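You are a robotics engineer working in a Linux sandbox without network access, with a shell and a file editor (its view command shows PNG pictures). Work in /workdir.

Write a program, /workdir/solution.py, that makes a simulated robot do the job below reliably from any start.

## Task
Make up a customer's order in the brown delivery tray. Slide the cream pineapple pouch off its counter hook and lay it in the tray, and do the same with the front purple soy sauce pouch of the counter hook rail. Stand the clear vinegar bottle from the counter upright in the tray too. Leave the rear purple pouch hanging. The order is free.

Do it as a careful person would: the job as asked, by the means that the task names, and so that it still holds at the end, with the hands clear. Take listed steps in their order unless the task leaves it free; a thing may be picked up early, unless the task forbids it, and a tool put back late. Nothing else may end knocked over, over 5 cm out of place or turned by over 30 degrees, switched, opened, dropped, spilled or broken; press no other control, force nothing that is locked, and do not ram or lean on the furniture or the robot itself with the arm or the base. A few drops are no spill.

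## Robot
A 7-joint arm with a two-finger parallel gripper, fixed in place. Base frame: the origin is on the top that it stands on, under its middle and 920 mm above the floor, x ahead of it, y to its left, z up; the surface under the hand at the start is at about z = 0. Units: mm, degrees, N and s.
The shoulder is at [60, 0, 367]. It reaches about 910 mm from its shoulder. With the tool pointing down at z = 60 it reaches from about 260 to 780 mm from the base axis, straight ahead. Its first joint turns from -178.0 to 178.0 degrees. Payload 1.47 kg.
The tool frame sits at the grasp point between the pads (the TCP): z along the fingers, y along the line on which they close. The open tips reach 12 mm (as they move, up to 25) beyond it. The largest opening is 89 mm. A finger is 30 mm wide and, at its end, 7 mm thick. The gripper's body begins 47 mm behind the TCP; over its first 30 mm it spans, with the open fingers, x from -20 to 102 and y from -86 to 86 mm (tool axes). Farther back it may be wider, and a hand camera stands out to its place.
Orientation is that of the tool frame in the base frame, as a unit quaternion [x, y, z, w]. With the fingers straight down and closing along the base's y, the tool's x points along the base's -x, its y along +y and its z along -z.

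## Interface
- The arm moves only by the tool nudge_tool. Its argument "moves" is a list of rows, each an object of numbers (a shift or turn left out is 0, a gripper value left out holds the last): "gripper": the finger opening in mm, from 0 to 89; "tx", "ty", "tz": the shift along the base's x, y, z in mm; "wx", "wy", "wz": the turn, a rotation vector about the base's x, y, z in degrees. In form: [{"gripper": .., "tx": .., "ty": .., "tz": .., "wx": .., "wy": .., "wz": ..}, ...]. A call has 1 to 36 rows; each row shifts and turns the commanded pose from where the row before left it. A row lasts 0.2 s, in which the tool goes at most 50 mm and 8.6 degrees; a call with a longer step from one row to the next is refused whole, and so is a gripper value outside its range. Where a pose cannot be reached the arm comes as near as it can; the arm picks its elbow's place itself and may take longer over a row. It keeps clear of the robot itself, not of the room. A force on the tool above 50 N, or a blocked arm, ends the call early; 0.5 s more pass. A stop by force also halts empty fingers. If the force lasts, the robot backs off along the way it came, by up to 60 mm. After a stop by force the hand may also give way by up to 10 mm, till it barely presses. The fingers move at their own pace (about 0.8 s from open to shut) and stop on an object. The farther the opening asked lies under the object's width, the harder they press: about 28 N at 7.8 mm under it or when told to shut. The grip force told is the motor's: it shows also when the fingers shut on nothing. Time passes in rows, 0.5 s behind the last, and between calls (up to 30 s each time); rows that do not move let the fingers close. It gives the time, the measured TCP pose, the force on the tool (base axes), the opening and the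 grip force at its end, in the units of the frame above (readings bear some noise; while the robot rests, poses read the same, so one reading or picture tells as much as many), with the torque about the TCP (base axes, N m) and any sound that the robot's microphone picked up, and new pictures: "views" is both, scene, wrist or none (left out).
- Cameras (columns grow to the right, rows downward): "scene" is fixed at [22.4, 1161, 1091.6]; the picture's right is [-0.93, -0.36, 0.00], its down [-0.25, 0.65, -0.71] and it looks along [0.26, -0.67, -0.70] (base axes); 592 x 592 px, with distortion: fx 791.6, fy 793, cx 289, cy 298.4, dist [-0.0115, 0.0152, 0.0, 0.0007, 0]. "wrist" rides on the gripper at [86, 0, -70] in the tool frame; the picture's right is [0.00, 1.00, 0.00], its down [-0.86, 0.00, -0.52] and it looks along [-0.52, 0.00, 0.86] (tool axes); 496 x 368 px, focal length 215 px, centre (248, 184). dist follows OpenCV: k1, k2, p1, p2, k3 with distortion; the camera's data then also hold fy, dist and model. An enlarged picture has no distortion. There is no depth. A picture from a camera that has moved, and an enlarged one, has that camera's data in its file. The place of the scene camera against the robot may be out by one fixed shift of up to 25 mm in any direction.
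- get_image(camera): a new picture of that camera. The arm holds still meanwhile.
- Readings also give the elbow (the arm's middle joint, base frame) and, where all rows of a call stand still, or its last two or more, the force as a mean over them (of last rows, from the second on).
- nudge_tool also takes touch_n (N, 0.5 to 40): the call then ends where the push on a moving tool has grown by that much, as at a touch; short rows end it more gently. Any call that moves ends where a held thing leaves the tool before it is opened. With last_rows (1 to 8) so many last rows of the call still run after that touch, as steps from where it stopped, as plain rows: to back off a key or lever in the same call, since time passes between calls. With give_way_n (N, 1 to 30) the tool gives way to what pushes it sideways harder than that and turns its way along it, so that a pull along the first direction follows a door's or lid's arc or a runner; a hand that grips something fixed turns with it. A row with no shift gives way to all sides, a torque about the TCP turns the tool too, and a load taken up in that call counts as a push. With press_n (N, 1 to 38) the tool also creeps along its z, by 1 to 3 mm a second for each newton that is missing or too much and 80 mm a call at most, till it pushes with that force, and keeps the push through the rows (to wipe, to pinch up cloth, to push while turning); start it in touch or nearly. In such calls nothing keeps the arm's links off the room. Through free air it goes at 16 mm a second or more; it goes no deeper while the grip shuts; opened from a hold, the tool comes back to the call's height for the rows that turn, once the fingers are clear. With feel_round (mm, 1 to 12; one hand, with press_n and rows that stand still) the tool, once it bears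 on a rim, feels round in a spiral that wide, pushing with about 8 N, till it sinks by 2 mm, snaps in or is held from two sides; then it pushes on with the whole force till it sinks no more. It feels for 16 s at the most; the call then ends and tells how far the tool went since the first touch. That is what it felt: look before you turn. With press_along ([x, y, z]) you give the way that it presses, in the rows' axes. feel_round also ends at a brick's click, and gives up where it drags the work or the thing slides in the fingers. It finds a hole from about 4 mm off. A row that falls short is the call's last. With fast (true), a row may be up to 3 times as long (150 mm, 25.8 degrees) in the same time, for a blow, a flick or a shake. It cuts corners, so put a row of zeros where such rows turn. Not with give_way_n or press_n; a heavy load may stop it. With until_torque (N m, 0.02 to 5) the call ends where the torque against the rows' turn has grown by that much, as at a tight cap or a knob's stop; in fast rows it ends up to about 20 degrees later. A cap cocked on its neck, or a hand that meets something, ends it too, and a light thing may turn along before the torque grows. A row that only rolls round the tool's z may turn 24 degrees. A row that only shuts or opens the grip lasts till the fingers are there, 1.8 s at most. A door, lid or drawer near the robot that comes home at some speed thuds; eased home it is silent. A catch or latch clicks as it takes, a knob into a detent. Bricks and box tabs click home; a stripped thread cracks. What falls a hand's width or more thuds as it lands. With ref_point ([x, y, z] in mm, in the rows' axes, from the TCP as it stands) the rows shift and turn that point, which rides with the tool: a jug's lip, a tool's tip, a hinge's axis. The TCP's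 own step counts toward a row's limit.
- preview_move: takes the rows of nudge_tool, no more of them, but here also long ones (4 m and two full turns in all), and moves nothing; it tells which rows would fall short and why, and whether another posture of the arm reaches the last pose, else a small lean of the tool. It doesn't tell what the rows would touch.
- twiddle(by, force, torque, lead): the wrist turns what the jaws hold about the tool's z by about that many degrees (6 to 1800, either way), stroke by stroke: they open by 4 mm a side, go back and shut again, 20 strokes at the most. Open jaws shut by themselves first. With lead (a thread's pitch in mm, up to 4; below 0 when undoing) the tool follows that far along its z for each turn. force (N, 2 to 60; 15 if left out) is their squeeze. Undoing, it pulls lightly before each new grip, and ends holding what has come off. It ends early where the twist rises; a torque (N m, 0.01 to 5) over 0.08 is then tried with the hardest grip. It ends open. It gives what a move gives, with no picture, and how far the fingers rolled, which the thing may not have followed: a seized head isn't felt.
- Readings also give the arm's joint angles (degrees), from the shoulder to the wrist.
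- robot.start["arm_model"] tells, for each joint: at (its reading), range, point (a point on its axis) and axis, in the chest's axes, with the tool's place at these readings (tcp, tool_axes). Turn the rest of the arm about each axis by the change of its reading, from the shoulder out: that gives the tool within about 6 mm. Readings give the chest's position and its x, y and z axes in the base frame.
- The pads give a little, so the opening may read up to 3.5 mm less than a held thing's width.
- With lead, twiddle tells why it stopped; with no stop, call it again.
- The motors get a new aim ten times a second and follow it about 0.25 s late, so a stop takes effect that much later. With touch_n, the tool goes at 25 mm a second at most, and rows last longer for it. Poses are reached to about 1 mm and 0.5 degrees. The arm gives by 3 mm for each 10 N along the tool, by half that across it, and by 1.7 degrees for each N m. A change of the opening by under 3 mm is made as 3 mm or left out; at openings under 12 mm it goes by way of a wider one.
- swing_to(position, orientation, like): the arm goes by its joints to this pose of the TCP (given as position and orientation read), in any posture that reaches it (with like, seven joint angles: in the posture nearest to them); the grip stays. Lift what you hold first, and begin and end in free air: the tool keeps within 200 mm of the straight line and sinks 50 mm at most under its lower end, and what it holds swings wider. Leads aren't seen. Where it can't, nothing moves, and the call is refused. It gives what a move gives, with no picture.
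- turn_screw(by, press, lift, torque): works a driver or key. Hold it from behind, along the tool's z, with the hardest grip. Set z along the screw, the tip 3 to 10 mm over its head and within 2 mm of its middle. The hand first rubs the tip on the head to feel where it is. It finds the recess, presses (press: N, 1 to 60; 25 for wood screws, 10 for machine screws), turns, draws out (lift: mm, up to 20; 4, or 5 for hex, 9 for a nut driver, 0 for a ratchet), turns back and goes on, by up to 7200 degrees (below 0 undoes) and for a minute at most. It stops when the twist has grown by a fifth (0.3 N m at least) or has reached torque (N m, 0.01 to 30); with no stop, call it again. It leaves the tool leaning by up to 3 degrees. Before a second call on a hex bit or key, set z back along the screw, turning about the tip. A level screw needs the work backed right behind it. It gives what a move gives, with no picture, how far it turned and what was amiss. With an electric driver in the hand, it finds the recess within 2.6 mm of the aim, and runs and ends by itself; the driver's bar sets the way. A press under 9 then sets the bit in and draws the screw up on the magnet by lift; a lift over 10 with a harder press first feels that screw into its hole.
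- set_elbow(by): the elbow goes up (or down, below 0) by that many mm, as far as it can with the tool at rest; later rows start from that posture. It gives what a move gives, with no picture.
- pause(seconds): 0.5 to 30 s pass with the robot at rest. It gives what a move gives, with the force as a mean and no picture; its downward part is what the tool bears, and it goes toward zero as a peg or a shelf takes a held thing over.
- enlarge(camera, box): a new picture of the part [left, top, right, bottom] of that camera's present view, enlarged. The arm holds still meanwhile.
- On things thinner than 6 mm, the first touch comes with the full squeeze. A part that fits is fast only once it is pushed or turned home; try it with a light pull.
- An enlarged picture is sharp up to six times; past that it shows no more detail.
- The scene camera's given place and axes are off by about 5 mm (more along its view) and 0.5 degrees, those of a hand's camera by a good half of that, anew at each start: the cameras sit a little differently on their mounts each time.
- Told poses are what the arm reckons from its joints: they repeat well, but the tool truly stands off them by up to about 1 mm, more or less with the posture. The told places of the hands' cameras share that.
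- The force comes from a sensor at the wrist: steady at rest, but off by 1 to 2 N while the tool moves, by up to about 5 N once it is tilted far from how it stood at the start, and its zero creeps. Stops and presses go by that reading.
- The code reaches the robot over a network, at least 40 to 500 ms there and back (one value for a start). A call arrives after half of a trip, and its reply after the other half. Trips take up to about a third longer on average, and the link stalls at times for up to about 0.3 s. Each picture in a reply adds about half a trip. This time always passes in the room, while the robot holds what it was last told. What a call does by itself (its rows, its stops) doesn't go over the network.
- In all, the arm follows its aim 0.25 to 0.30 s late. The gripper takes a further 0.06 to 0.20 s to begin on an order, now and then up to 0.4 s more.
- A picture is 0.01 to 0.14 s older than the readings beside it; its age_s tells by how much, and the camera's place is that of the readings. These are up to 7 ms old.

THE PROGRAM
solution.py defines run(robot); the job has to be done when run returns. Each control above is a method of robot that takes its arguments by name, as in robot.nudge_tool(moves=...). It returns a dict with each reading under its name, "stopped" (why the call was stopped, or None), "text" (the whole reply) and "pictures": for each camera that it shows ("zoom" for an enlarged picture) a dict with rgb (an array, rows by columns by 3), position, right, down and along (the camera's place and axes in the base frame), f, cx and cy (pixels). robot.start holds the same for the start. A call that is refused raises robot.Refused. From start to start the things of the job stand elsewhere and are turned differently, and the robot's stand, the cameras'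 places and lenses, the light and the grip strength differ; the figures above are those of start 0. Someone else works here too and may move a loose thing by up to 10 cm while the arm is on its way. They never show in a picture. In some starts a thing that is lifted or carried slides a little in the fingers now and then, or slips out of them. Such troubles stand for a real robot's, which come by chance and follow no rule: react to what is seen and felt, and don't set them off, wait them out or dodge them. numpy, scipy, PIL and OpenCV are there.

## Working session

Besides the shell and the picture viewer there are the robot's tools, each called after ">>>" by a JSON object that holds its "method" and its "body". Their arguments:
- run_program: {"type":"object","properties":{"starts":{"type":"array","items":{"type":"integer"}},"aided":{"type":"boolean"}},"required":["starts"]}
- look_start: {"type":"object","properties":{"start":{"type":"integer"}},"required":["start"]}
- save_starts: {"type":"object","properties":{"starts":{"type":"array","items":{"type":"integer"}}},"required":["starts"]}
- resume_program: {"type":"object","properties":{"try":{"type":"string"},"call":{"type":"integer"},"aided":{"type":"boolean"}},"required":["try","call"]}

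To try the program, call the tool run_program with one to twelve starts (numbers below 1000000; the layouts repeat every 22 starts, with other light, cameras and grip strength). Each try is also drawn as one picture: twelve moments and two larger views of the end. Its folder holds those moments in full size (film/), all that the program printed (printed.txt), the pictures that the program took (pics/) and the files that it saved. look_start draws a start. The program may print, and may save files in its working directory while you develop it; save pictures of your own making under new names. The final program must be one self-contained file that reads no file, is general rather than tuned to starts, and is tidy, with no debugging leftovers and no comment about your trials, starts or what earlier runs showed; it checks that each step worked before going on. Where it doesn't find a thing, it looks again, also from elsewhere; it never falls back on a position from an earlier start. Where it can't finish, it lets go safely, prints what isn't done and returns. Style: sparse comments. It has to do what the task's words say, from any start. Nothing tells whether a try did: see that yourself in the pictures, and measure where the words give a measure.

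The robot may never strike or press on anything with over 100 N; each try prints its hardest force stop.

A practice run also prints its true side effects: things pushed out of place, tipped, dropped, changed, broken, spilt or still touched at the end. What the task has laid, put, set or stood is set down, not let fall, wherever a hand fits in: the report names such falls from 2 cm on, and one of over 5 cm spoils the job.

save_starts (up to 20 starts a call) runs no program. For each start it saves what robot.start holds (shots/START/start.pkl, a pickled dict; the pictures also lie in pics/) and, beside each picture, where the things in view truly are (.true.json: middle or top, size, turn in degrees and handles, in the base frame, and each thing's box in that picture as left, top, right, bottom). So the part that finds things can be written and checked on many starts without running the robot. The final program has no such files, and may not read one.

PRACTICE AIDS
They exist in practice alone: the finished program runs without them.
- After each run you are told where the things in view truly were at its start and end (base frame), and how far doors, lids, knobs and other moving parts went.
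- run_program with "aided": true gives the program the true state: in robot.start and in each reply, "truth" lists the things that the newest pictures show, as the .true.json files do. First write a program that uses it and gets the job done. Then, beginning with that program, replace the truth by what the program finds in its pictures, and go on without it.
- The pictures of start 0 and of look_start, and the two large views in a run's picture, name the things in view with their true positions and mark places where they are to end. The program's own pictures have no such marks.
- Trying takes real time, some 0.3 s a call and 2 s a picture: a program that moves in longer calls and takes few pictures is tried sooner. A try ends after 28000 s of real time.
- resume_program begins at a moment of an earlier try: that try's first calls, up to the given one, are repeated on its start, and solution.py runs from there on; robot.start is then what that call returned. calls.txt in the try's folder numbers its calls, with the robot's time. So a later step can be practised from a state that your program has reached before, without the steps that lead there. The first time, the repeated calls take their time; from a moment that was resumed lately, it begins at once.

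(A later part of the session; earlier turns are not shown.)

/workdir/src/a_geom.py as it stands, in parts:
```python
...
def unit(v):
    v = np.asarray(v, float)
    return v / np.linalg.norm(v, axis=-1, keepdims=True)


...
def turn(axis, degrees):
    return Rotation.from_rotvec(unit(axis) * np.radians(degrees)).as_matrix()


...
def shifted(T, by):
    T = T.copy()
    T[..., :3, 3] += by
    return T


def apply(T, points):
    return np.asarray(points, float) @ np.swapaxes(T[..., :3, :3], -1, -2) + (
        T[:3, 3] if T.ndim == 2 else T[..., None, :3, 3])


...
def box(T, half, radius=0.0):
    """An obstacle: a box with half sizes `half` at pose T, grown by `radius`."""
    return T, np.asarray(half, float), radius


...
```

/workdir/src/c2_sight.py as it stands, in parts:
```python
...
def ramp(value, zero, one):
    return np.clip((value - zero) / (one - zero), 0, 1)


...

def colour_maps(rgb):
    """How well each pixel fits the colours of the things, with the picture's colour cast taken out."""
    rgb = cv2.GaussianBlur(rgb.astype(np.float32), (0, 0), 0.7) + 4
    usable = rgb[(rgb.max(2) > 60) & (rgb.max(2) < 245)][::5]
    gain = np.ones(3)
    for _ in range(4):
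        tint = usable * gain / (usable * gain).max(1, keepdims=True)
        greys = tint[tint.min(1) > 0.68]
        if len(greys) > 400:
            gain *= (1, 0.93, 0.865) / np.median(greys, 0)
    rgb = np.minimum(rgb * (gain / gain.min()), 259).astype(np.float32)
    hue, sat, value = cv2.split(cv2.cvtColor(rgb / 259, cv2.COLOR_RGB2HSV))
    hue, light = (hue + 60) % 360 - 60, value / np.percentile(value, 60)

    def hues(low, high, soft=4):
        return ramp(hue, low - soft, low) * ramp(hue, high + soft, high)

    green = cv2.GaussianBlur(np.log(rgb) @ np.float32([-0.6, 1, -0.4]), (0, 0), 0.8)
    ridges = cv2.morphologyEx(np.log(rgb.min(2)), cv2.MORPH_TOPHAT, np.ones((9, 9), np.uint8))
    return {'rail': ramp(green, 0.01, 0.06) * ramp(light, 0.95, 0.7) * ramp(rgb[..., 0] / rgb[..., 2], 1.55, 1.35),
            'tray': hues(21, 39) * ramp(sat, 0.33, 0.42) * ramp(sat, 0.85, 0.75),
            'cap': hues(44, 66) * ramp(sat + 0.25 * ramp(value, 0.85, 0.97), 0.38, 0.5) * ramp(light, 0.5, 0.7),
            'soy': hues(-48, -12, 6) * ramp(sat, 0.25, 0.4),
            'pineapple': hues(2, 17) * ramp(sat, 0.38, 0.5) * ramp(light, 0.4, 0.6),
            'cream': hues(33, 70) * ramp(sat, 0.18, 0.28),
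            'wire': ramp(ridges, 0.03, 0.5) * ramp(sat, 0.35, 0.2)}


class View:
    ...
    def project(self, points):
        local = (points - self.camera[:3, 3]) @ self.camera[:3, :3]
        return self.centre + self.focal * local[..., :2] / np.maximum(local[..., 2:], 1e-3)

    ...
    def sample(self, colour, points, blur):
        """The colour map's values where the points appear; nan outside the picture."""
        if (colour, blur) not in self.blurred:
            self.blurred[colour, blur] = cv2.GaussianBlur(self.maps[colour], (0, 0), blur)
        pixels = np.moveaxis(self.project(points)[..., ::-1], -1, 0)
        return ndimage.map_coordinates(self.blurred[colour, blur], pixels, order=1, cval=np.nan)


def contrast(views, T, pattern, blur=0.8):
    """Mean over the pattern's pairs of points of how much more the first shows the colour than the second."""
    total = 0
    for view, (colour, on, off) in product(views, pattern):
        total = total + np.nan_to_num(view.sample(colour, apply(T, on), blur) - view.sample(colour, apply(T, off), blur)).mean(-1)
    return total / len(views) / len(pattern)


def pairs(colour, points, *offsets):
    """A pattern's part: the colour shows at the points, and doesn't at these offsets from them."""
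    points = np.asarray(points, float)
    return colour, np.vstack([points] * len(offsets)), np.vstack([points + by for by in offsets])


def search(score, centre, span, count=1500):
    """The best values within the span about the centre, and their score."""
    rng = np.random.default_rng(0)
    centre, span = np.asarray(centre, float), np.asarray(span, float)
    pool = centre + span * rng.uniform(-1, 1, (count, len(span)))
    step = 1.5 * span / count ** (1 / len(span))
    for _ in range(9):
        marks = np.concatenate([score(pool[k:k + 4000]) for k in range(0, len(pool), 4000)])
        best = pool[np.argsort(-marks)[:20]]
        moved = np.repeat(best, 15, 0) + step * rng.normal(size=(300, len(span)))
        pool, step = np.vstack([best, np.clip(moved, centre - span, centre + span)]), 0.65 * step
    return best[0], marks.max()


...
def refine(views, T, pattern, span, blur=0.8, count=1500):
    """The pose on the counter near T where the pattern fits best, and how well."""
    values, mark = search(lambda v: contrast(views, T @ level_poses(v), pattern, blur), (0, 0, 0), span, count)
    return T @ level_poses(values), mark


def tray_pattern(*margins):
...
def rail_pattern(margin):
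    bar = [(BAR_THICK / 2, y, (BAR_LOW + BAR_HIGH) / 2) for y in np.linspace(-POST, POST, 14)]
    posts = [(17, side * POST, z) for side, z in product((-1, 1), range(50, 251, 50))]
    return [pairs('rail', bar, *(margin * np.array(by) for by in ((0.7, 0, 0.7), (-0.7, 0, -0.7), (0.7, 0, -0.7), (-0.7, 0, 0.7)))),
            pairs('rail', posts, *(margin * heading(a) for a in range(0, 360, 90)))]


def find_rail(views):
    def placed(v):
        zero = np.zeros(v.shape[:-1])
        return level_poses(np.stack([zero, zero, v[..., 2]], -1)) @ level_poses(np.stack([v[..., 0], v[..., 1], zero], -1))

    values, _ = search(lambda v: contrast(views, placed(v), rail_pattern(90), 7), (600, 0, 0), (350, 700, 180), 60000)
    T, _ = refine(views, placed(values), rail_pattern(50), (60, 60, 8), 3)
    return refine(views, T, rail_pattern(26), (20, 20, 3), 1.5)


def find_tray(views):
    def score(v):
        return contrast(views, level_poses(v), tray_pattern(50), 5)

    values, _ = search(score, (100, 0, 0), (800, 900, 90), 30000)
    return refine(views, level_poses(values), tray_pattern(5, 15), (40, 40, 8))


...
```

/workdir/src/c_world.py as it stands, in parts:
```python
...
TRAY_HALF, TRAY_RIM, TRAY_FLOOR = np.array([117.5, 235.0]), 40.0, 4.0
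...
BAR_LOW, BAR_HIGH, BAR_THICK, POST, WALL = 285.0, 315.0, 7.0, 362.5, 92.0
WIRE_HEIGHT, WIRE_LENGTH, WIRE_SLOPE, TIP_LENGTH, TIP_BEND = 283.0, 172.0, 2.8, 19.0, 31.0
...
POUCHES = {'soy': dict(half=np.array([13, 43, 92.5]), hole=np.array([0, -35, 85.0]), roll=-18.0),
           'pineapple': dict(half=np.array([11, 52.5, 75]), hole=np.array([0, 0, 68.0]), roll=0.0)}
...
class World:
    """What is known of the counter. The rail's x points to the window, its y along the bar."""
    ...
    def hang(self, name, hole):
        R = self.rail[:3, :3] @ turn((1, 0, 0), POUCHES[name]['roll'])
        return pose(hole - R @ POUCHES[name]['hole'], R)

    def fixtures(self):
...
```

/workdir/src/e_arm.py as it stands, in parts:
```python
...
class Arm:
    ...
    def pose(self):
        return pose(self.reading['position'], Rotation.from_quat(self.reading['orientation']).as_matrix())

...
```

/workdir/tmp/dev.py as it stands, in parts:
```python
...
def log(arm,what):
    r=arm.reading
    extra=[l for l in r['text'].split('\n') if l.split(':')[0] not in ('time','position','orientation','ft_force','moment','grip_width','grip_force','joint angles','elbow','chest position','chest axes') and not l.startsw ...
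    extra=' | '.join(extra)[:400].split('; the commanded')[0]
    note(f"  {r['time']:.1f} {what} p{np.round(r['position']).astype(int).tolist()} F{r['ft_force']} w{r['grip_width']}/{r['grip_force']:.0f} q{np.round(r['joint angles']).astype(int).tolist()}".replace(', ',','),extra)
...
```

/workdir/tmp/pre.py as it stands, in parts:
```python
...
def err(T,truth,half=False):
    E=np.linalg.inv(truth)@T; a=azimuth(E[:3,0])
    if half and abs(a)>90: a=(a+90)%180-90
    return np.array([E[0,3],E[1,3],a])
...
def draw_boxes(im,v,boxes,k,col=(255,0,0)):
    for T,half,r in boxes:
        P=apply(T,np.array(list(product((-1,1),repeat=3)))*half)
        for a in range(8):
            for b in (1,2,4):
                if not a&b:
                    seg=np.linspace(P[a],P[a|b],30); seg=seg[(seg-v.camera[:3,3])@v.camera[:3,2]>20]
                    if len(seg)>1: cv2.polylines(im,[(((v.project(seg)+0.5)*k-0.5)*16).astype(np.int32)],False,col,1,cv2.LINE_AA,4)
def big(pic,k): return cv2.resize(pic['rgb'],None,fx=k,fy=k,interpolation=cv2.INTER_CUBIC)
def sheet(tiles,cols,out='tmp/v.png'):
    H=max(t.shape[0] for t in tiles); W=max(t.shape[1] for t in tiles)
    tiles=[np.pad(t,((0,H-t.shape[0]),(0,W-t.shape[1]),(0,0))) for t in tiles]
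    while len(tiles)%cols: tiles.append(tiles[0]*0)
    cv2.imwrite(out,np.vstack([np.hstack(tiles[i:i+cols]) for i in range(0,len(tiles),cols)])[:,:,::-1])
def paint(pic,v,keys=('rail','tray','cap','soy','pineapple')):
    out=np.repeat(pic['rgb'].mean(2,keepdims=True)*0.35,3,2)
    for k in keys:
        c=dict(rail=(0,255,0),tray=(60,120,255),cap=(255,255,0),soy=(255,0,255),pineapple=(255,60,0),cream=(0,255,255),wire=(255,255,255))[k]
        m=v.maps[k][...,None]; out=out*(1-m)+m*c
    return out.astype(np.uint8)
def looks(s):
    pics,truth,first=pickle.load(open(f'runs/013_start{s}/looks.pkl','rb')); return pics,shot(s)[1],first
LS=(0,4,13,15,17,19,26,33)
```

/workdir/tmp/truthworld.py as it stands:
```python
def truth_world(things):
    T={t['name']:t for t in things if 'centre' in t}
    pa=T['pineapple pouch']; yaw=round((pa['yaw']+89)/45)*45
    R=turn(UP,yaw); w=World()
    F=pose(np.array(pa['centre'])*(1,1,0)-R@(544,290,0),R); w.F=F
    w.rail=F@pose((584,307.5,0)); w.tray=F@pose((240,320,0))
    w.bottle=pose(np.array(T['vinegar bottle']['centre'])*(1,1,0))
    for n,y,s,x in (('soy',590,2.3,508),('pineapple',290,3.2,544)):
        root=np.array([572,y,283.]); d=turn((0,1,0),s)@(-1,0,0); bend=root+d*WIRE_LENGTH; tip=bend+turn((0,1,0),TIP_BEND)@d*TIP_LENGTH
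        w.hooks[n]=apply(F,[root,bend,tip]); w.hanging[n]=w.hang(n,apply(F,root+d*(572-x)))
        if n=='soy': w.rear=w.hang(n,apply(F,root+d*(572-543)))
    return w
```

View /workdir/tmp/v.png

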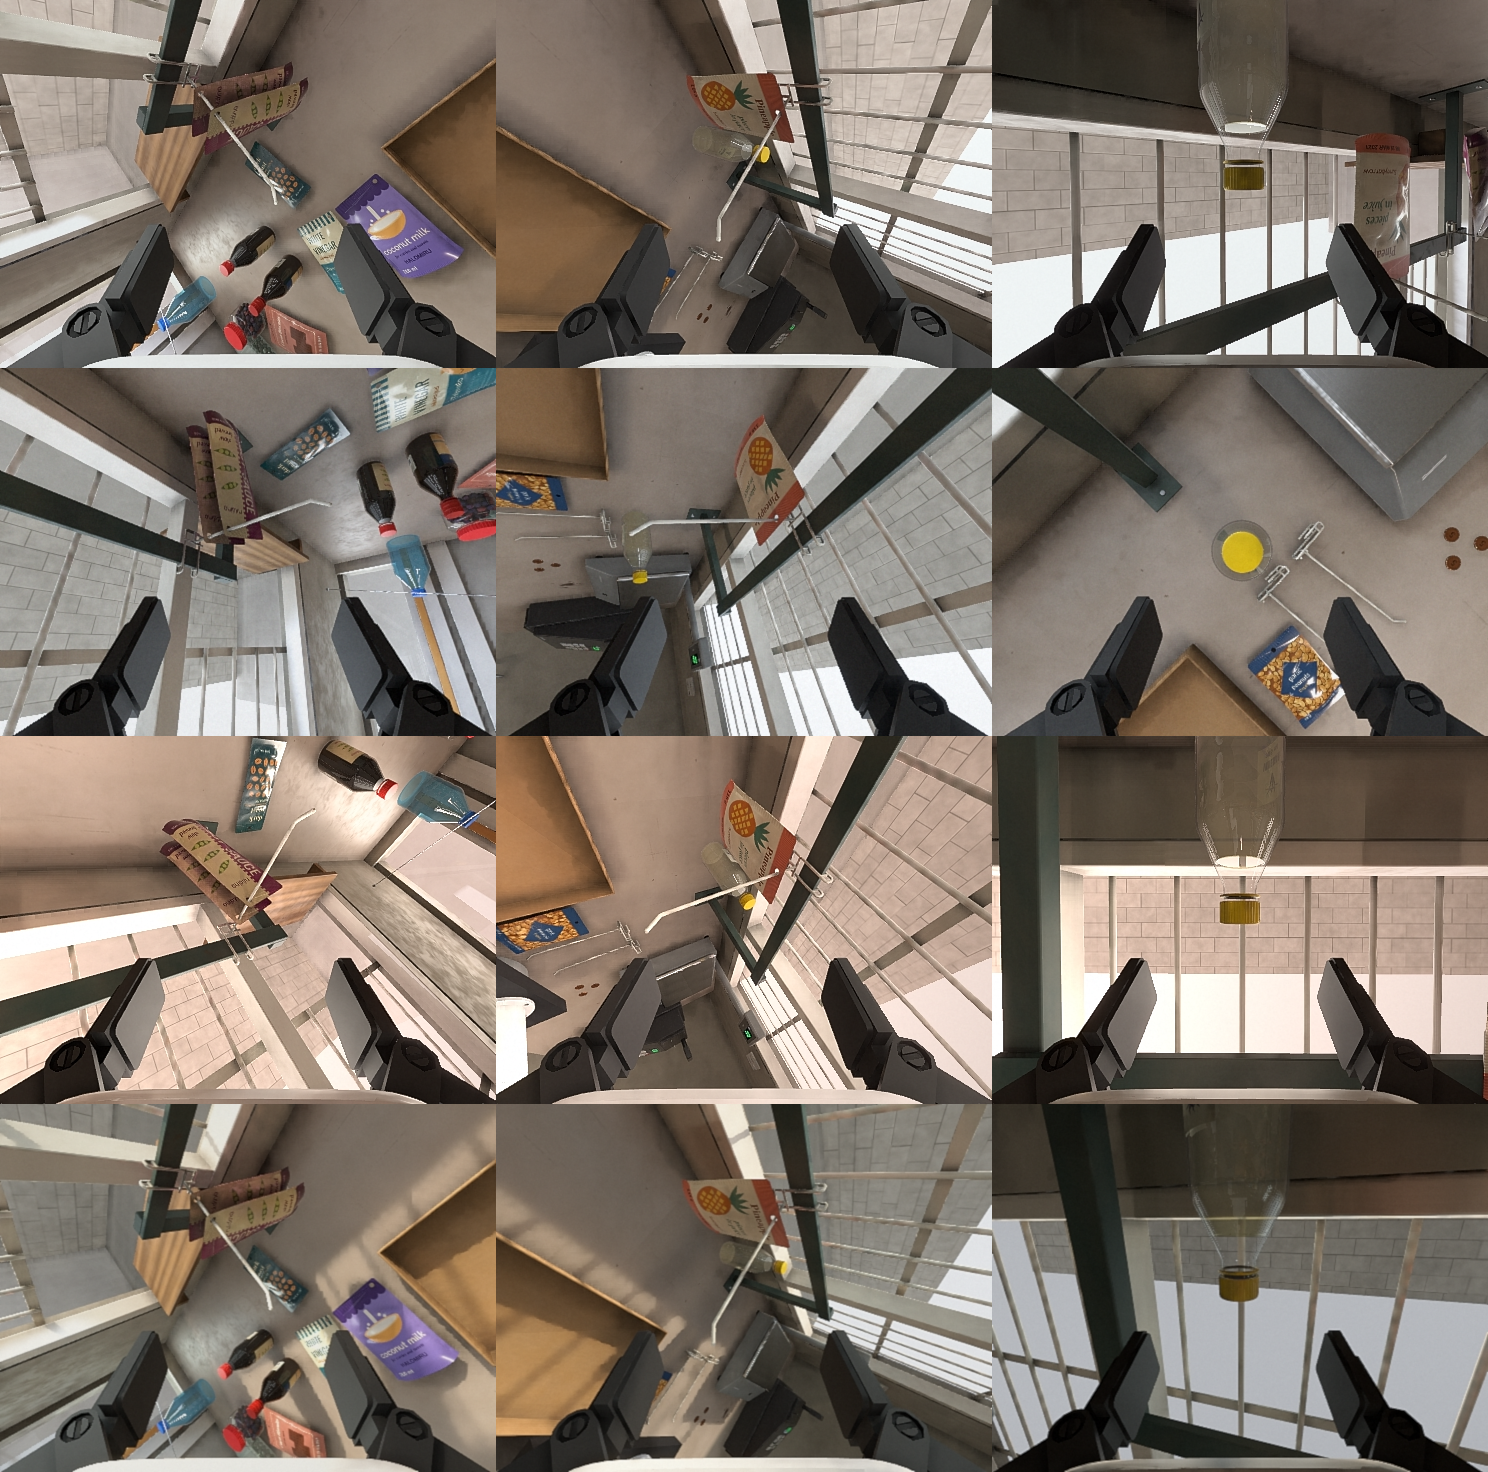

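```bash
cd /workdir && cat > tmp/s6.py <<'E'
exec(open('tmp/pre.py').read())
def crop(im,v,P,k,r):
    u=((v.project(P)+0.5)*k).astype(int); im=np.pad(im,((r,r),(r,r),(0,0)))
    return im[u[1]:u[1]+2*r,u[0]:u[0]+2*r].copy()
tiles=[]
for s in (4,17,19):
    pics,w,first=looks(s)
    for k,kk in (('over',4),('soy-1',2.5),('soy1',2.5)):
        if k not in pics: k='pineapple1'
        n='pineapple' if k[0]=='p' else 'soy'
        v=View(pics[k]); im=big(pics[k],kk)
        draw_boxes(im,v,[box(w.hanging[n],POUCHES[n]['half']*(0,1,1))],kk,(0,255,0))
        if n=='soy': draw_boxes(im,v,[box(w.rear,POUCHES[n]['half']*(0,1,1))],kk,(0,200,255))
        for p in w.hooks[n]: cv2.circle(im,tuple(((v.project(p)+0.5)*kk).astype(int)),3,(255,0,0),-1)
        tiles.append(crop(im,v,apply(w.hanging[n],(-30,0,40)),kk,240))
sheet(tiles,3)
E
python3 tmp/s6.py
```

```text
(no output)
```

View /workdir/tmp/v.png

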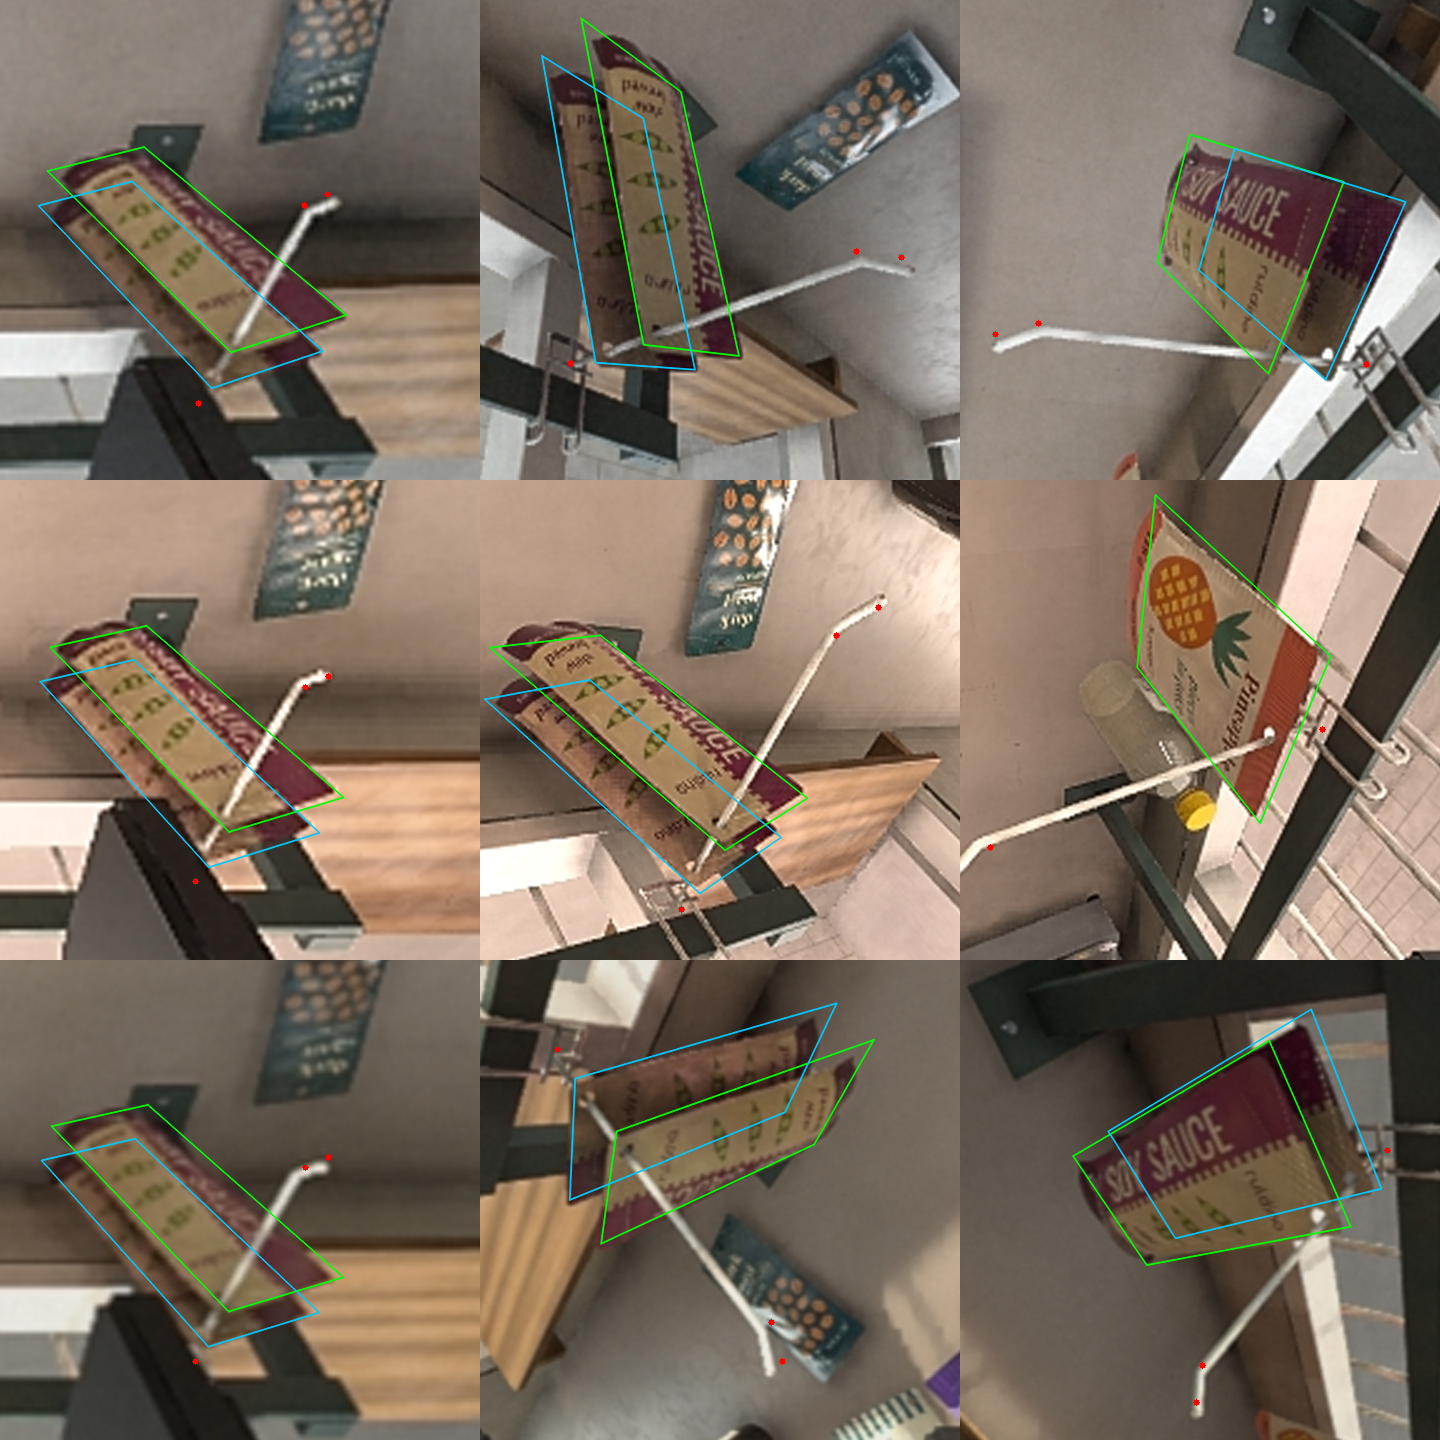

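```bash
cd /workdir && cat >> src/c2_sight.py <<'E'


def pouch_pattern(name, margin):
    """The print on a pouch's front: the soy's purple and cream halves, the pineapple's orange top."""
    if name == 'soy':
        seam = np.array([(-12 + z * abs(z) / 750 * (z > 0), 4, z) for z in range(-50, 81, 10)])
        across = np.array([0, margin, 0])
        return [pairs('soy', seam + across, -2 * across), pairs('cream', seam - across, 2 * across)]
    band = np.array([(-1, y, 65) for y in range(-45, 46, 10)])
    below = (-2, 0, -12 - margin)
    return [pairs('pineapple', band, below, (0, 0, 10 + margin)), pairs('cream', band + below, np.negative(below)),
            pairs('pineapple', band * (1, 0.1, 1) + (0, 50 - margin, 0), (0, 2 * margin + 4, 0)),
            pairs('pineapple', band * (1, 0.1, 1) - (0, 50 - margin, 0), (0, -2 * margin - 4, 0))]


def wire_poses(rail, values):
    """Poses of a hook (origin at its root, -x along its wire) from rows of x, y, z, yaw and slope."""
    T = np.zeros(values.shape[:-1] + (4, 4)) + np.eye(4)
    T[..., :3, :3] = Rotation.from_euler('ZY', values[..., 3:], degrees=True).as_matrix()
    T[..., :3, 3] = values[..., :3]
    return rail @ T


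WIRE = np.array([(0, 0, 0), (-WIRE_LENGTH, 0, 0), (-WIRE_LENGTH, 0, 0) + turn((0, 1, 0), TIP_BEND) @ (-TIP_LENGTH, 0, 0)])


def wire_pattern(free_from):
    shaft = np.linspace((-free_from, 0, 0), WIRE[1], 14)
    end = np.linspace(WIRE[1], WIRE[2], 5)
    around = [(0, 5, 0), (0, -5, 0), (0, 0, 5), (0, 0, -5)]
    return [pairs('wire', np.vstack([shaft, end[:-1], end[:-1]]), *around)]
E
cat > tmp/s7.py <<'E'
exec(open('tmp/pre.py').read())
for s in LS:
    pics,w,first=looks(s); t0=time.process_time()
    sc=View(first['scene']); ov=View(pics['over'])
    rail,m1=find_rail([sc]); tray,m2=find_tray([sc])
    r,_=refine([ov],rail,rail_pattern(50),(70,70,7),3); r,_=refine([ov],r,rail_pattern(26),(20,20,3),1.5); r,mr=refine([ov],r,rail_pattern(18),(8,8,1.5),0.8)
    t,_=refine([ov],tray,tray_pattern(15,30),(60,60,6),2); t,mt=refine([ov],t,tray_pattern(4,10),(15,15,3))
    print(s,'rail',err(rail,w.rail),err(r,w.rail),round(mr,2),'tray',err(tray,w.tray,1),err(t,w.tray,1),round(mt,2),round(time.process_time()-t0,1))
    W=World(); W.rail=r
    for n in POUCHES:
        def hung(v):
            hole=apply(r,np.stack([v[:,0],v[:,1],WIRE_HEIGHT-(v[:,0]+12)*np.tan(np.radians(WIRE_SLOPE))],-1))
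            return shifted(np.tile(W.hang(n,np.zeros(3)),(len(v),1,1)),hole)
        v,m=search(lambda v:contrast([ov],hung(v),pouch_pattern(n,12),1.5),(-100,0),(80,POST),4000)
        e=apply(np.linalg.inv(w.rail),hung(v[None])[0,:3,3])-apply(np.linalg.inv(w.rail),w.hanging[n][:3,3])
        u,mw=search(lambda u:contrast([ov],wire_poses(r,u),wire_pattern(-v[0]),0.8),(-12,v[1],WIRE_HEIGHT,0,WIRE_SLOPE),(10,35,0.1,1,0.1),3000)
        ew=(apply(wire_poses(r,u),WIRE)-w.hooks[n])@w.rail[:3,:3]
        print('   ',n,e,round(m,2),'wire',ew[0],ew[1],round(mw,2))
E
python3 tmp/s7.py
```

```text
0 rail [ 20.8 -14.5  -0.5] [-7.6  4.  -0.8] 0.28 tray [  8.2 -12.2  -0.1] [0.2 0.6 0.1] 0.48 1.3
    soy [12.8 11.6 -0.2] 0.48 wire [2.8 3.7 0. ] [2.9 3.1 1.2] 0.4
    pineapple [ 0.1  3.8 -0.6] 0.77 wire [2.2 3.9 0.1] [ 2.1  3.5 -1. ] 0.35
4 rail [11.5  4.9  0. ] [ 0.5 14.5 -0. ] 0.29 tray [-5.4  8.8 -0.3] [-0.7 -0.6 -0. ] 0.58 1.3
    soy [13.4  8.9 -0.1] 0.48 wire [2.4 0.7 0. ] [2.5 3.6 1.5] 0.38
    pineapple [ 0.4  1.6 -0.2] 0.78 wire [3.7 1.2 0. ] [ 3.6  1.4 -1. ] 0.34
13 rail [ 41.1 -15.6  -3.7] [3.9 2.  0.7] 0.25 tray [  7.9 -15.6  -0.1] [-3.  -5.  -0.1] 0.57 1.2
    soy [8.8 3.9 0.2] 0.47 wire [ 1.1  0.4 -0.1] [ 1.3 -3.8  1.7] 0.32
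    pineapple [-2.4 -2.5  0.1] 0.72 wire [-3.3 -2.  -0. ] [-3.3 -2.4 -0.9] 0.29
15 rail [ 8.5 -4.3 -0.8] [ 0.7 13.5  0.5] 0.31 tray [12.9 -4.7 -0.3] [ 0.5 -0.4 -0. ] 0.53 1.2
    soy [15.6 10.9 -0.3] 0.48 wire [ 5.6  4.9 -0.1] [5.7 3.1 1.3] 0.4
    pineapple [ 5.3  1.  -0.4] 0.81 wire [3.8 1.7 0.1] [ 3.8  1.  -0.9] 0.3
17 rail [-13.   27.8   0.1] [ -9.6 -10.1  -0.2] 0.27 tray [-1.5 14.7  0. ] [-3.9 -7.8  0. ] 0.52 1.2
    soy [ 6.7  2.5 -0.2] 0.52 wire [-0.5 -4.3 -0.1] [-0.5 -5.7  1.2] 0.42
    pineapple [-4.2 -3.  -0.5] 0.77 wire [-1.4 -2.7 -0. ] [-1.5 -2.7 -1. ] 0.32
19 rail [ 17.3 -11.2  -4.4] [-5.9 -4.2 -0.7] 0.29 tray [ -1.4 -18.6  -1.2] [10.2 -0.3  2.4] 0.49 1.2
    soy [14.4  2.7 -0.2] 0.44 wire [-0.1 -6.2  0. ] [ 0.1 -1.2  1.8] 0.33
    pineapple [ 3.4 -1.9 -0.7] 0.76 wire [ 4.  -1.5  0. ] [ 3.9 -2.3 -1.1] 0.32
26 rail [10.2 12.8 -0.4] [-3.9  2.4 -0.9] 0.27 tray [-1.2  3.4 -0.3] [ 8.6 -4.6  0.3] 0.57 1.3
    soy [19.3  6.5 -0.4] 0.43 wire [10.  -1.4  0. ] [10.  -1.8  1.5] 0.38
    pineapple [ 6.3  1.3 -0.7] 0.77 wire [ 4.9  1.2 -0.1] [ 4.9  1.6 -1.3] 0.35
33 rail [-9.9 16.9 -0.5] [-10.7  -7.3  -0.4] 0.3 tray [-21.4   7.4  -0.3] [-3.7 -7.4 -0.4] 0.54 1.2
    soy [10.1  0.9 -0.3] 0.43 wire [-1.2 -9.   0.1] [-1.1 -4.7  1.8] 0.37
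    pineapple [-3.  -2.6 -0.6] 0.75 wire [-0.9 -2.7 -0. ] [-1.  -2.4 -1.5] 0.33
```

```bash
cd /workdir && cat > tmp/s6.py <<'E'
exec(open('tmp/pre.py').read())
tiles=[]
for s in (19,26,4,17):
    pics,w,first=looks(s)
    v=View(pics['over']); p=dict(rgb=paint(pics['over'],v))
    im=big(p,1.5); draw_boxes(im,v,[box(w.tray@pose((0,0,20)),(*TRAY_HALF,20))]+w.fixtures()[2:4]+w.fixtures()[6:7],1.5,(255,255,255))
    tiles.append(im[:430])
sheet(tiles,2)
E
python3 tmp/s6.py
```

```text
(no output)
```

View /workdir/tmp/v.png

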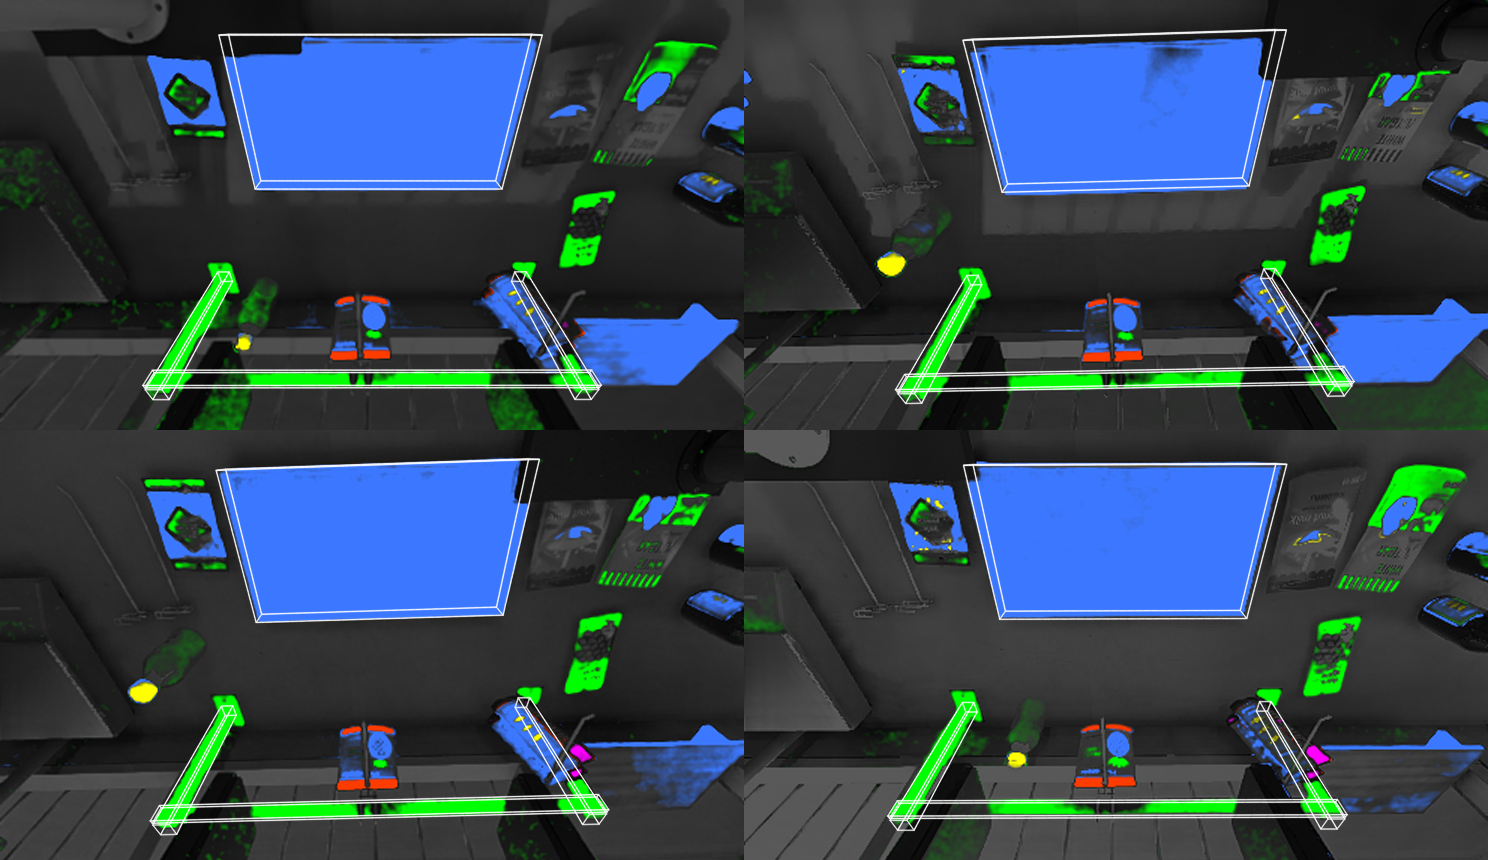

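```bash
cd /workdir && cat > tmp/s8.py <<'E'
exec(open('tmp/pre.py').read())
src=open('src/c2_sight.py').read()
i=src.index('def colour_maps'); j=src.index('    def hues')
exec(src[i:j].replace('colour_maps','raw')+"    return {'hue':hue,'sat':sat,'light':light,'mag':np.log(rgb)@np.float32([0.6,-1,0.4])}\n")
np.set_printoptions(precision=2)
for s in LS:
    pics,w,first=looks(s)
    for k in ('over','soy-1'):
        v=View(pics[k]); v.maps=raw(pics[k]['rgb']); out=[]
        for nm,ys in (('purple',(14,22,30)),('cream',(-25,-15,-8))):
            P=apply(w.hanging['soy'],[(-8,y,z) for y in ys for z in range(-40,70,8)])
            out.append(nm+' '+' '.join(f"{c}{np.percentile(v.sample(c,P,0.1),[25,50,75])}" for c in ('hue','sat','mag')))
        print(s,k,*out)
E
python3 tmp/s8.py
```

```text
0 over purple hue[2.43 5.07 7.68] sat[0.31 0.33 0.36] mag[0.17 0.2  0.22] cream hue[33.82 36.1  39.45] sat[0.38 0.39 0.41] mag[-0.05 -0.03 -0.01]
0 soy-1 purple hue[ 3.6   9.86 14.64] sat[0.28 0.32 0.37] mag[0.11 0.16 0.2 ] cream hue[33.78 36.13 41.16] sat[0.35 0.37 0.41] mag[-0.07 -0.02 -0.01]
4 over purple hue[2.7  6.13 9.81] sat[0.32 0.34 0.37] mag[0.16 0.19 0.24] cream hue[34.7  36.36 39.13] sat[0.41 0.42 0.44] mag[-0.07 -0.04 -0.02]
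4 soy-1 purple hue[ 7.2  10.89 15.47] sat[0.29 0.33 0.37] mag[0.11 0.14 0.19] cream hue[30.48 31.92 37.77] sat[0.4  0.41 0.47] mag[-0.07  0.    0.01]
13 over purple hue[0.69 5.47 9.95] sat[0.26 0.28 0.31] mag[0.13 0.16 0.2 ] cream hue[34.9  35.92 39.94] sat[0.35 0.36 0.4 ] mag[-0.06 -0.02 -0.01]
13 soy-1 purple hue[12.99 16.08 23.75] sat[0.17 0.23 0.26] mag[0.04 0.09 0.11] cream hue[33.68 36.1  38.4 ] sat[0.33 0.35 0.37] mag[-0.04 -0.02 -0.  ]
15 over purple hue[ 7.28 10.37 13.11] sat[0.38 0.42 0.46] mag[0.17 0.2  0.25] cream hue[34.19 35.75 39.03] sat[0.45 0.46 0.51] mag[-0.09 -0.04 -0.02]
15 soy-1 purple hue[10.25 14.24 18.27] sat[0.4  0.43 0.49] mag[0.13 0.18 0.25] cream hue[31.69 32.63 35.79] sat[0.5  0.51 0.54] mag[-0.06 -0.02 -0.01]
17 over purple hue[-1.56  3.23  6.8 ] sat[0.28 0.31 0.34] mag[0.16 0.2  0.25] cream hue[38.59 40.22 43.82] sat[0.33 0.34 0.38] mag[-0.08 -0.04 -0.03]
17 soy-1 purple hue[ 4.67  7.92 12.99] sat[0.26 0.29 0.35] mag[0.13 0.15 0.18] cream hue[34.8  36.63 40.25] sat[0.35 0.36 0.41] mag[-0.06 -0.03 -0.02]
19 over purple hue[ 6.51 10.42 18.9 ] sat[0.28 0.3  0.33] mag[0.08 0.15 0.19] cream hue[33.69 36.15 38.55] sat[0.37 0.39 0.41] mag[-0.05 -0.03 -0.01]
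19 soy-1 purple hue[10.27 14.67 18.74] sat[0.28 0.32 0.35] mag[0.1  0.12 0.14] cream hue[32.52 34.91 38.41] sat[0.38 0.4  0.43] mag[-0.06 -0.02 -0.  ]
26 over purple hue[ 4.17  7.28 17.31] sat[0.26 0.3  0.32] mag[0.08 0.17 0.2 ] cream hue[32.82 35.48 39.09] sat[0.36 0.38 0.41] mag[-0.05 -0.02  0.  ]
26 soy-1 purple hue[ 9.18 11.45 15.55] sat[0.35 0.37 0.39] mag[0.14 0.16 0.2 ] cream hue[28.97 30.35 34.57] sat[0.44 0.45 0.5 ] mag[-0.03  0.01  0.03]
33 over purple hue[ 5.75  9.72 13.16] sat[0.29 0.31 0.35] mag[0.12 0.15 0.2 ] cream hue[33.38 35.   36.11] sat[0.39 0.4  0.43] mag[-0.03 -0.02 -0.01]
33 soy-1 purple hue[12.47 15.69 19.7 ] sat[0.27 0.31 0.35] mag[0.08 0.12 0.15] cream hue[31.09 32.24 36.03] sat[0.43 0.43 0.46] mag[-0.04 -0.    0.01]
```

```bash
cd /workdir && python3 - <<'E'
p='src/c2_sight.py'; s=open(p).read()
s=s.replace("""    return {'rail': ramp(green, 0.01, 0.06) * ramp(light, 0.95, 0.7) * ramp(rgb[..., 0] / rgb[..., 2], 1.55, 1.35),""",
"""    red_to_blue, blue_to_green = rgb[..., 0] / rgb[..., 2], rgb[..., 2] / rgb[..., 1]
    return {'rail': ramp(green, 0.01, 0.06) * ramp(light, 0.95, 0.7) * ramp(red_to_blue, 1.55, 1.35),""")
s=s.replace("""'soy': hues(-48, -12, 6) * ramp(sat, 0.25, 0.4),""","""'soy': ramp(green, -0.05, -0.14) * ramp(blue_to_green, 0.74, 0.84) * ramp(red_to_blue, 1.0, 1.15),""")
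s=s.replace("""'cream': hues(33, 70) * ramp(sat, 0.18, 0.28),""","""'cream': hues(31, 70, 8) * ramp(sat, 0.18, 0.28),""")
s=s.replace('''def search(score''','''def outline(colour, view, T, corners, *margins):
    """A pattern's part: the colour shows just inside a convex thing's outline in this view, and not just outside."""
    eye = apply(np.linalg.inv(T), view.camera[:3, 3])
    ring = corners[cv2.convexHull(view.project(apply(T, corners)).astype(np.float32), returnPoints=False)[:, 0]]
    on, off = [], []
    for a, b, margin in ((a, b, m) for a, b in zip(ring, np.roll(ring, -1, 0)) for m in margins):
        out = unit(np.cross(b - a, a - eye))
        out *= margin * np.sign(out @ (a - corners.mean(0)))
        edge = np.linspace(a, b, int(np.linalg.norm(b - a) / np.ptp(corners, axis=0).max() * 10) + 3)[1:-1]
        on.append(edge - out)
        off.append(edge + out)
    return colour, np.vstack(on), np.vstack(off)


def search(score''')
s=s.replace('''def find_rail(views):''','''def corners_of(x, y, z):
    return np.array(list(product(x, y, z)), float)


def fit_rail(view, T):
    parts = [corners_of((0, BAR_THICK), (-POST - 20, POST + 20), (BAR_LOW, BAR_HIGH)),
             *(corners_of((3, 33), (y - 14, y + 14), (30, BAR_LOW)) for y in (-POST, POST))]
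    T, _ = refine([view], T, rail_pattern(50), (70, 70, 7), 3)
    T, _ = refine([view], T, rail_pattern(26), (20, 20, 3), 1.5)
    return refine([view], T, [outline('rail', view, T, part, 3, 8) for part in parts], (20, 20, 2))


def fit_tray(view, T, reach):
    corners = corners_of(TRAY_HALF[0] * np.array([-1, 1]), TRAY_HALF[1] * np.array([-1, 1]), (0, TRAY_RIM))
    T, _ = refine([view], T, [outline('tray', view, T, corners, 12, 30)], (reach, reach, reach / 5), 2, 4000)
    return refine([view], T, [outline('tray', view, T, corners, 3, 7)], (20, 20, 4))


def find_rail(views):''')
open(p,'w').write(s)
p='tmp/s7.py'; s=open(p).read()
i=s.index("    r,_=refine"); j=s.index("    print(s,'rail'")
s=s[:i]+"    r,mr=fit_rail(ov,rail); t,mt=fit_tray(ov,tray,60)\n"+s[j:]
open(p,'w').write(s)
E
python3 tmp/s7.py
```

```text
0 rail [ 20.8 -14.5  -0.5] [ 3.   8.2 -0.7] 0.33 tray [  8.2 -12.2  -0.1] [ 1.   2.7 -0.2] 0.71 1.3
    soy [8.1 7.5 0.5] 0.89 wire [2.2 3.7 0.1] [2.2 2.9 1.7] 0.43
    pineapple [-0.6  3.8 -0. ] 0.84 wire [ 2.6  4.1 -0. ] [ 2.5  3.5 -1.3] 0.35
4 rail [11.5  4.9  0. ] [ 2.1  8.9 -1.5] 0.36 tray [-5.4  8.8 -0.3] [-0.3  2.2  0.1] 0.83 1.4
    soy [6.9 3.7 0.7] 0.89 wire [ 2.2 -2.1  0.1] [2.4 5.5 1.5] 0.39
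    pineapple [ 1.7  1.2 -0.2] 0.85 wire [ 3.  0. -0.] [ 2.9  1.6 -1.2] 0.33
13 rail [ 41.1 -15.6  -3.7] [-0.2 -7.4  0.8] 0.28 tray [  7.9 -15.6  -0.1] [-2.6 -3.4 -0.1] 0.78 1.3
    soy [ 1.7 -1.3  0.3] 0.86 wire [ 0.8 -1.1  0.1] [ 0.9 -3.   1.8] 0.32
    pineapple [-2.  -2.5 -0.1] 0.8 wire [-3.3 -2.1 -0. ] [-3.3 -2.4 -1. ] 0.29
15 rail [ 8.5 -4.3 -0.8] [ 3.3  9.9 -1.1] 0.35 tray [12.9 -4.7 -0.3] [1.8 1.6 0.1] 0.81 1.3
    soy [ 2.8 -0.   0.9] 0.9 wire [5.  2.8 0. ] [5.  3.2 1.6] 0.45
    pineapple [ 4.8  1.1 -0.3] 0.89 wire [3.8 0.7 0.1] [ 3.8  1.2 -0.9] 0.29
17 rail [-13.   27.8   0.1] [-1.6 -0.2 -0.6] 0.33 tray [-1.5 14.7  0. ] [-2.6 -4.7  0.2] 0.68 1.3
    soy [ 0.1 -4.2  0.6] 0.88 wire [-2.9 -6.   0.1] [-2.8 -4.8  1.7] 0.43
    pineapple [-4.4 -3.  -0.1] 0.82 wire [-1.6 -2.5  0. ] [-1.6 -2.7 -1. ] 0.31
19 rail [ 17.3 -11.2  -4.4] [ 5.1  2.1 -1.1] 0.35 tray [ -1.4 -18.6  -1.2] [ 4.2 -2.2 -0. ] 0.75 1.3
    soy [-1.3 -9.6  1.1] 0.88 wire [10.8 -4.6 -0. ] [10.9 -4.2  1.2] 0.35
    pineapple [ 3.5 -1.8 -0.1] 0.83 wire [ 4.9 -2.7  0. ] [ 4.8 -2.1 -1.1] 0.32
26 rail [10.2 12.8 -0.4] [ 9.5  5.9 -1.2] 0.35 tray [-1.2  3.4 -0.3] [9.1 1.6 0.1] 0.72 1.4
    soy [14.4  4.3  0.6] 0.89 wire [ 7.7 -1.3 -0. ] [ 7.8 -0.8  1.2] 0.39
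    pineapple [ 5.9  1.4 -0. ] 0.85 wire [ 5.3  1.2 -0. ] [ 5.3  1.7 -1.2] 0.35
33 rail [-9.9 16.9 -0.5] [-1.1 -0.8 -0.7] 0.34 tray [-21.4   7.4  -0.3] [-3.6 -4.7 -0.2] 0.75 1.3
    soy [ 4.  -3.1  0.5] 0.87 wire [-1.2 -9.5  0. ] [-1.1 -4.7  1.8] 0.39
    pineapple [-2.9 -2.6 -0.1] 0.81 wire [-1.3 -2.5  0. ] [-1.3 -2.4 -1.1] 0.33
```

```bash
cd /workdir && cat > tmp/s6.py <<'E'
exec(open('tmp/pre.py').read())
def crop(im,v,P,k,r):
    u=((v.project(P)+0.5)*k).astype(int); im=np.pad(im,((r,r),(r,r),(0,0)))
    return im[u[1]:u[1]+2*r,u[0]:u[0]+2*r].copy()
tiles=[]
for s,k,P in ((0,'over',(17,-POST,200)),(4,'over',(17,-POST,200)),(4,'over',(17,POST,200)),(4,'cap',(17,-POST,200)),(19,'cap2',(17,-POST,200)),(4,'soy1',(17,POST,200))):
    pics,w,first=looks(s); kk=5 if k=='over' else 2
    v=View(pics[k]); im=big(pics[k],kk)
    draw_boxes(im,v,w.fixtures()[2:4]+w.fixtures()[6:7],kk,(255,255,0))
    tiles.append(crop(im,v,apply(w.rail,P),kk,250))
sheet(tiles,3)
E
python3 tmp/s6.py
```

```text
(no output)
```

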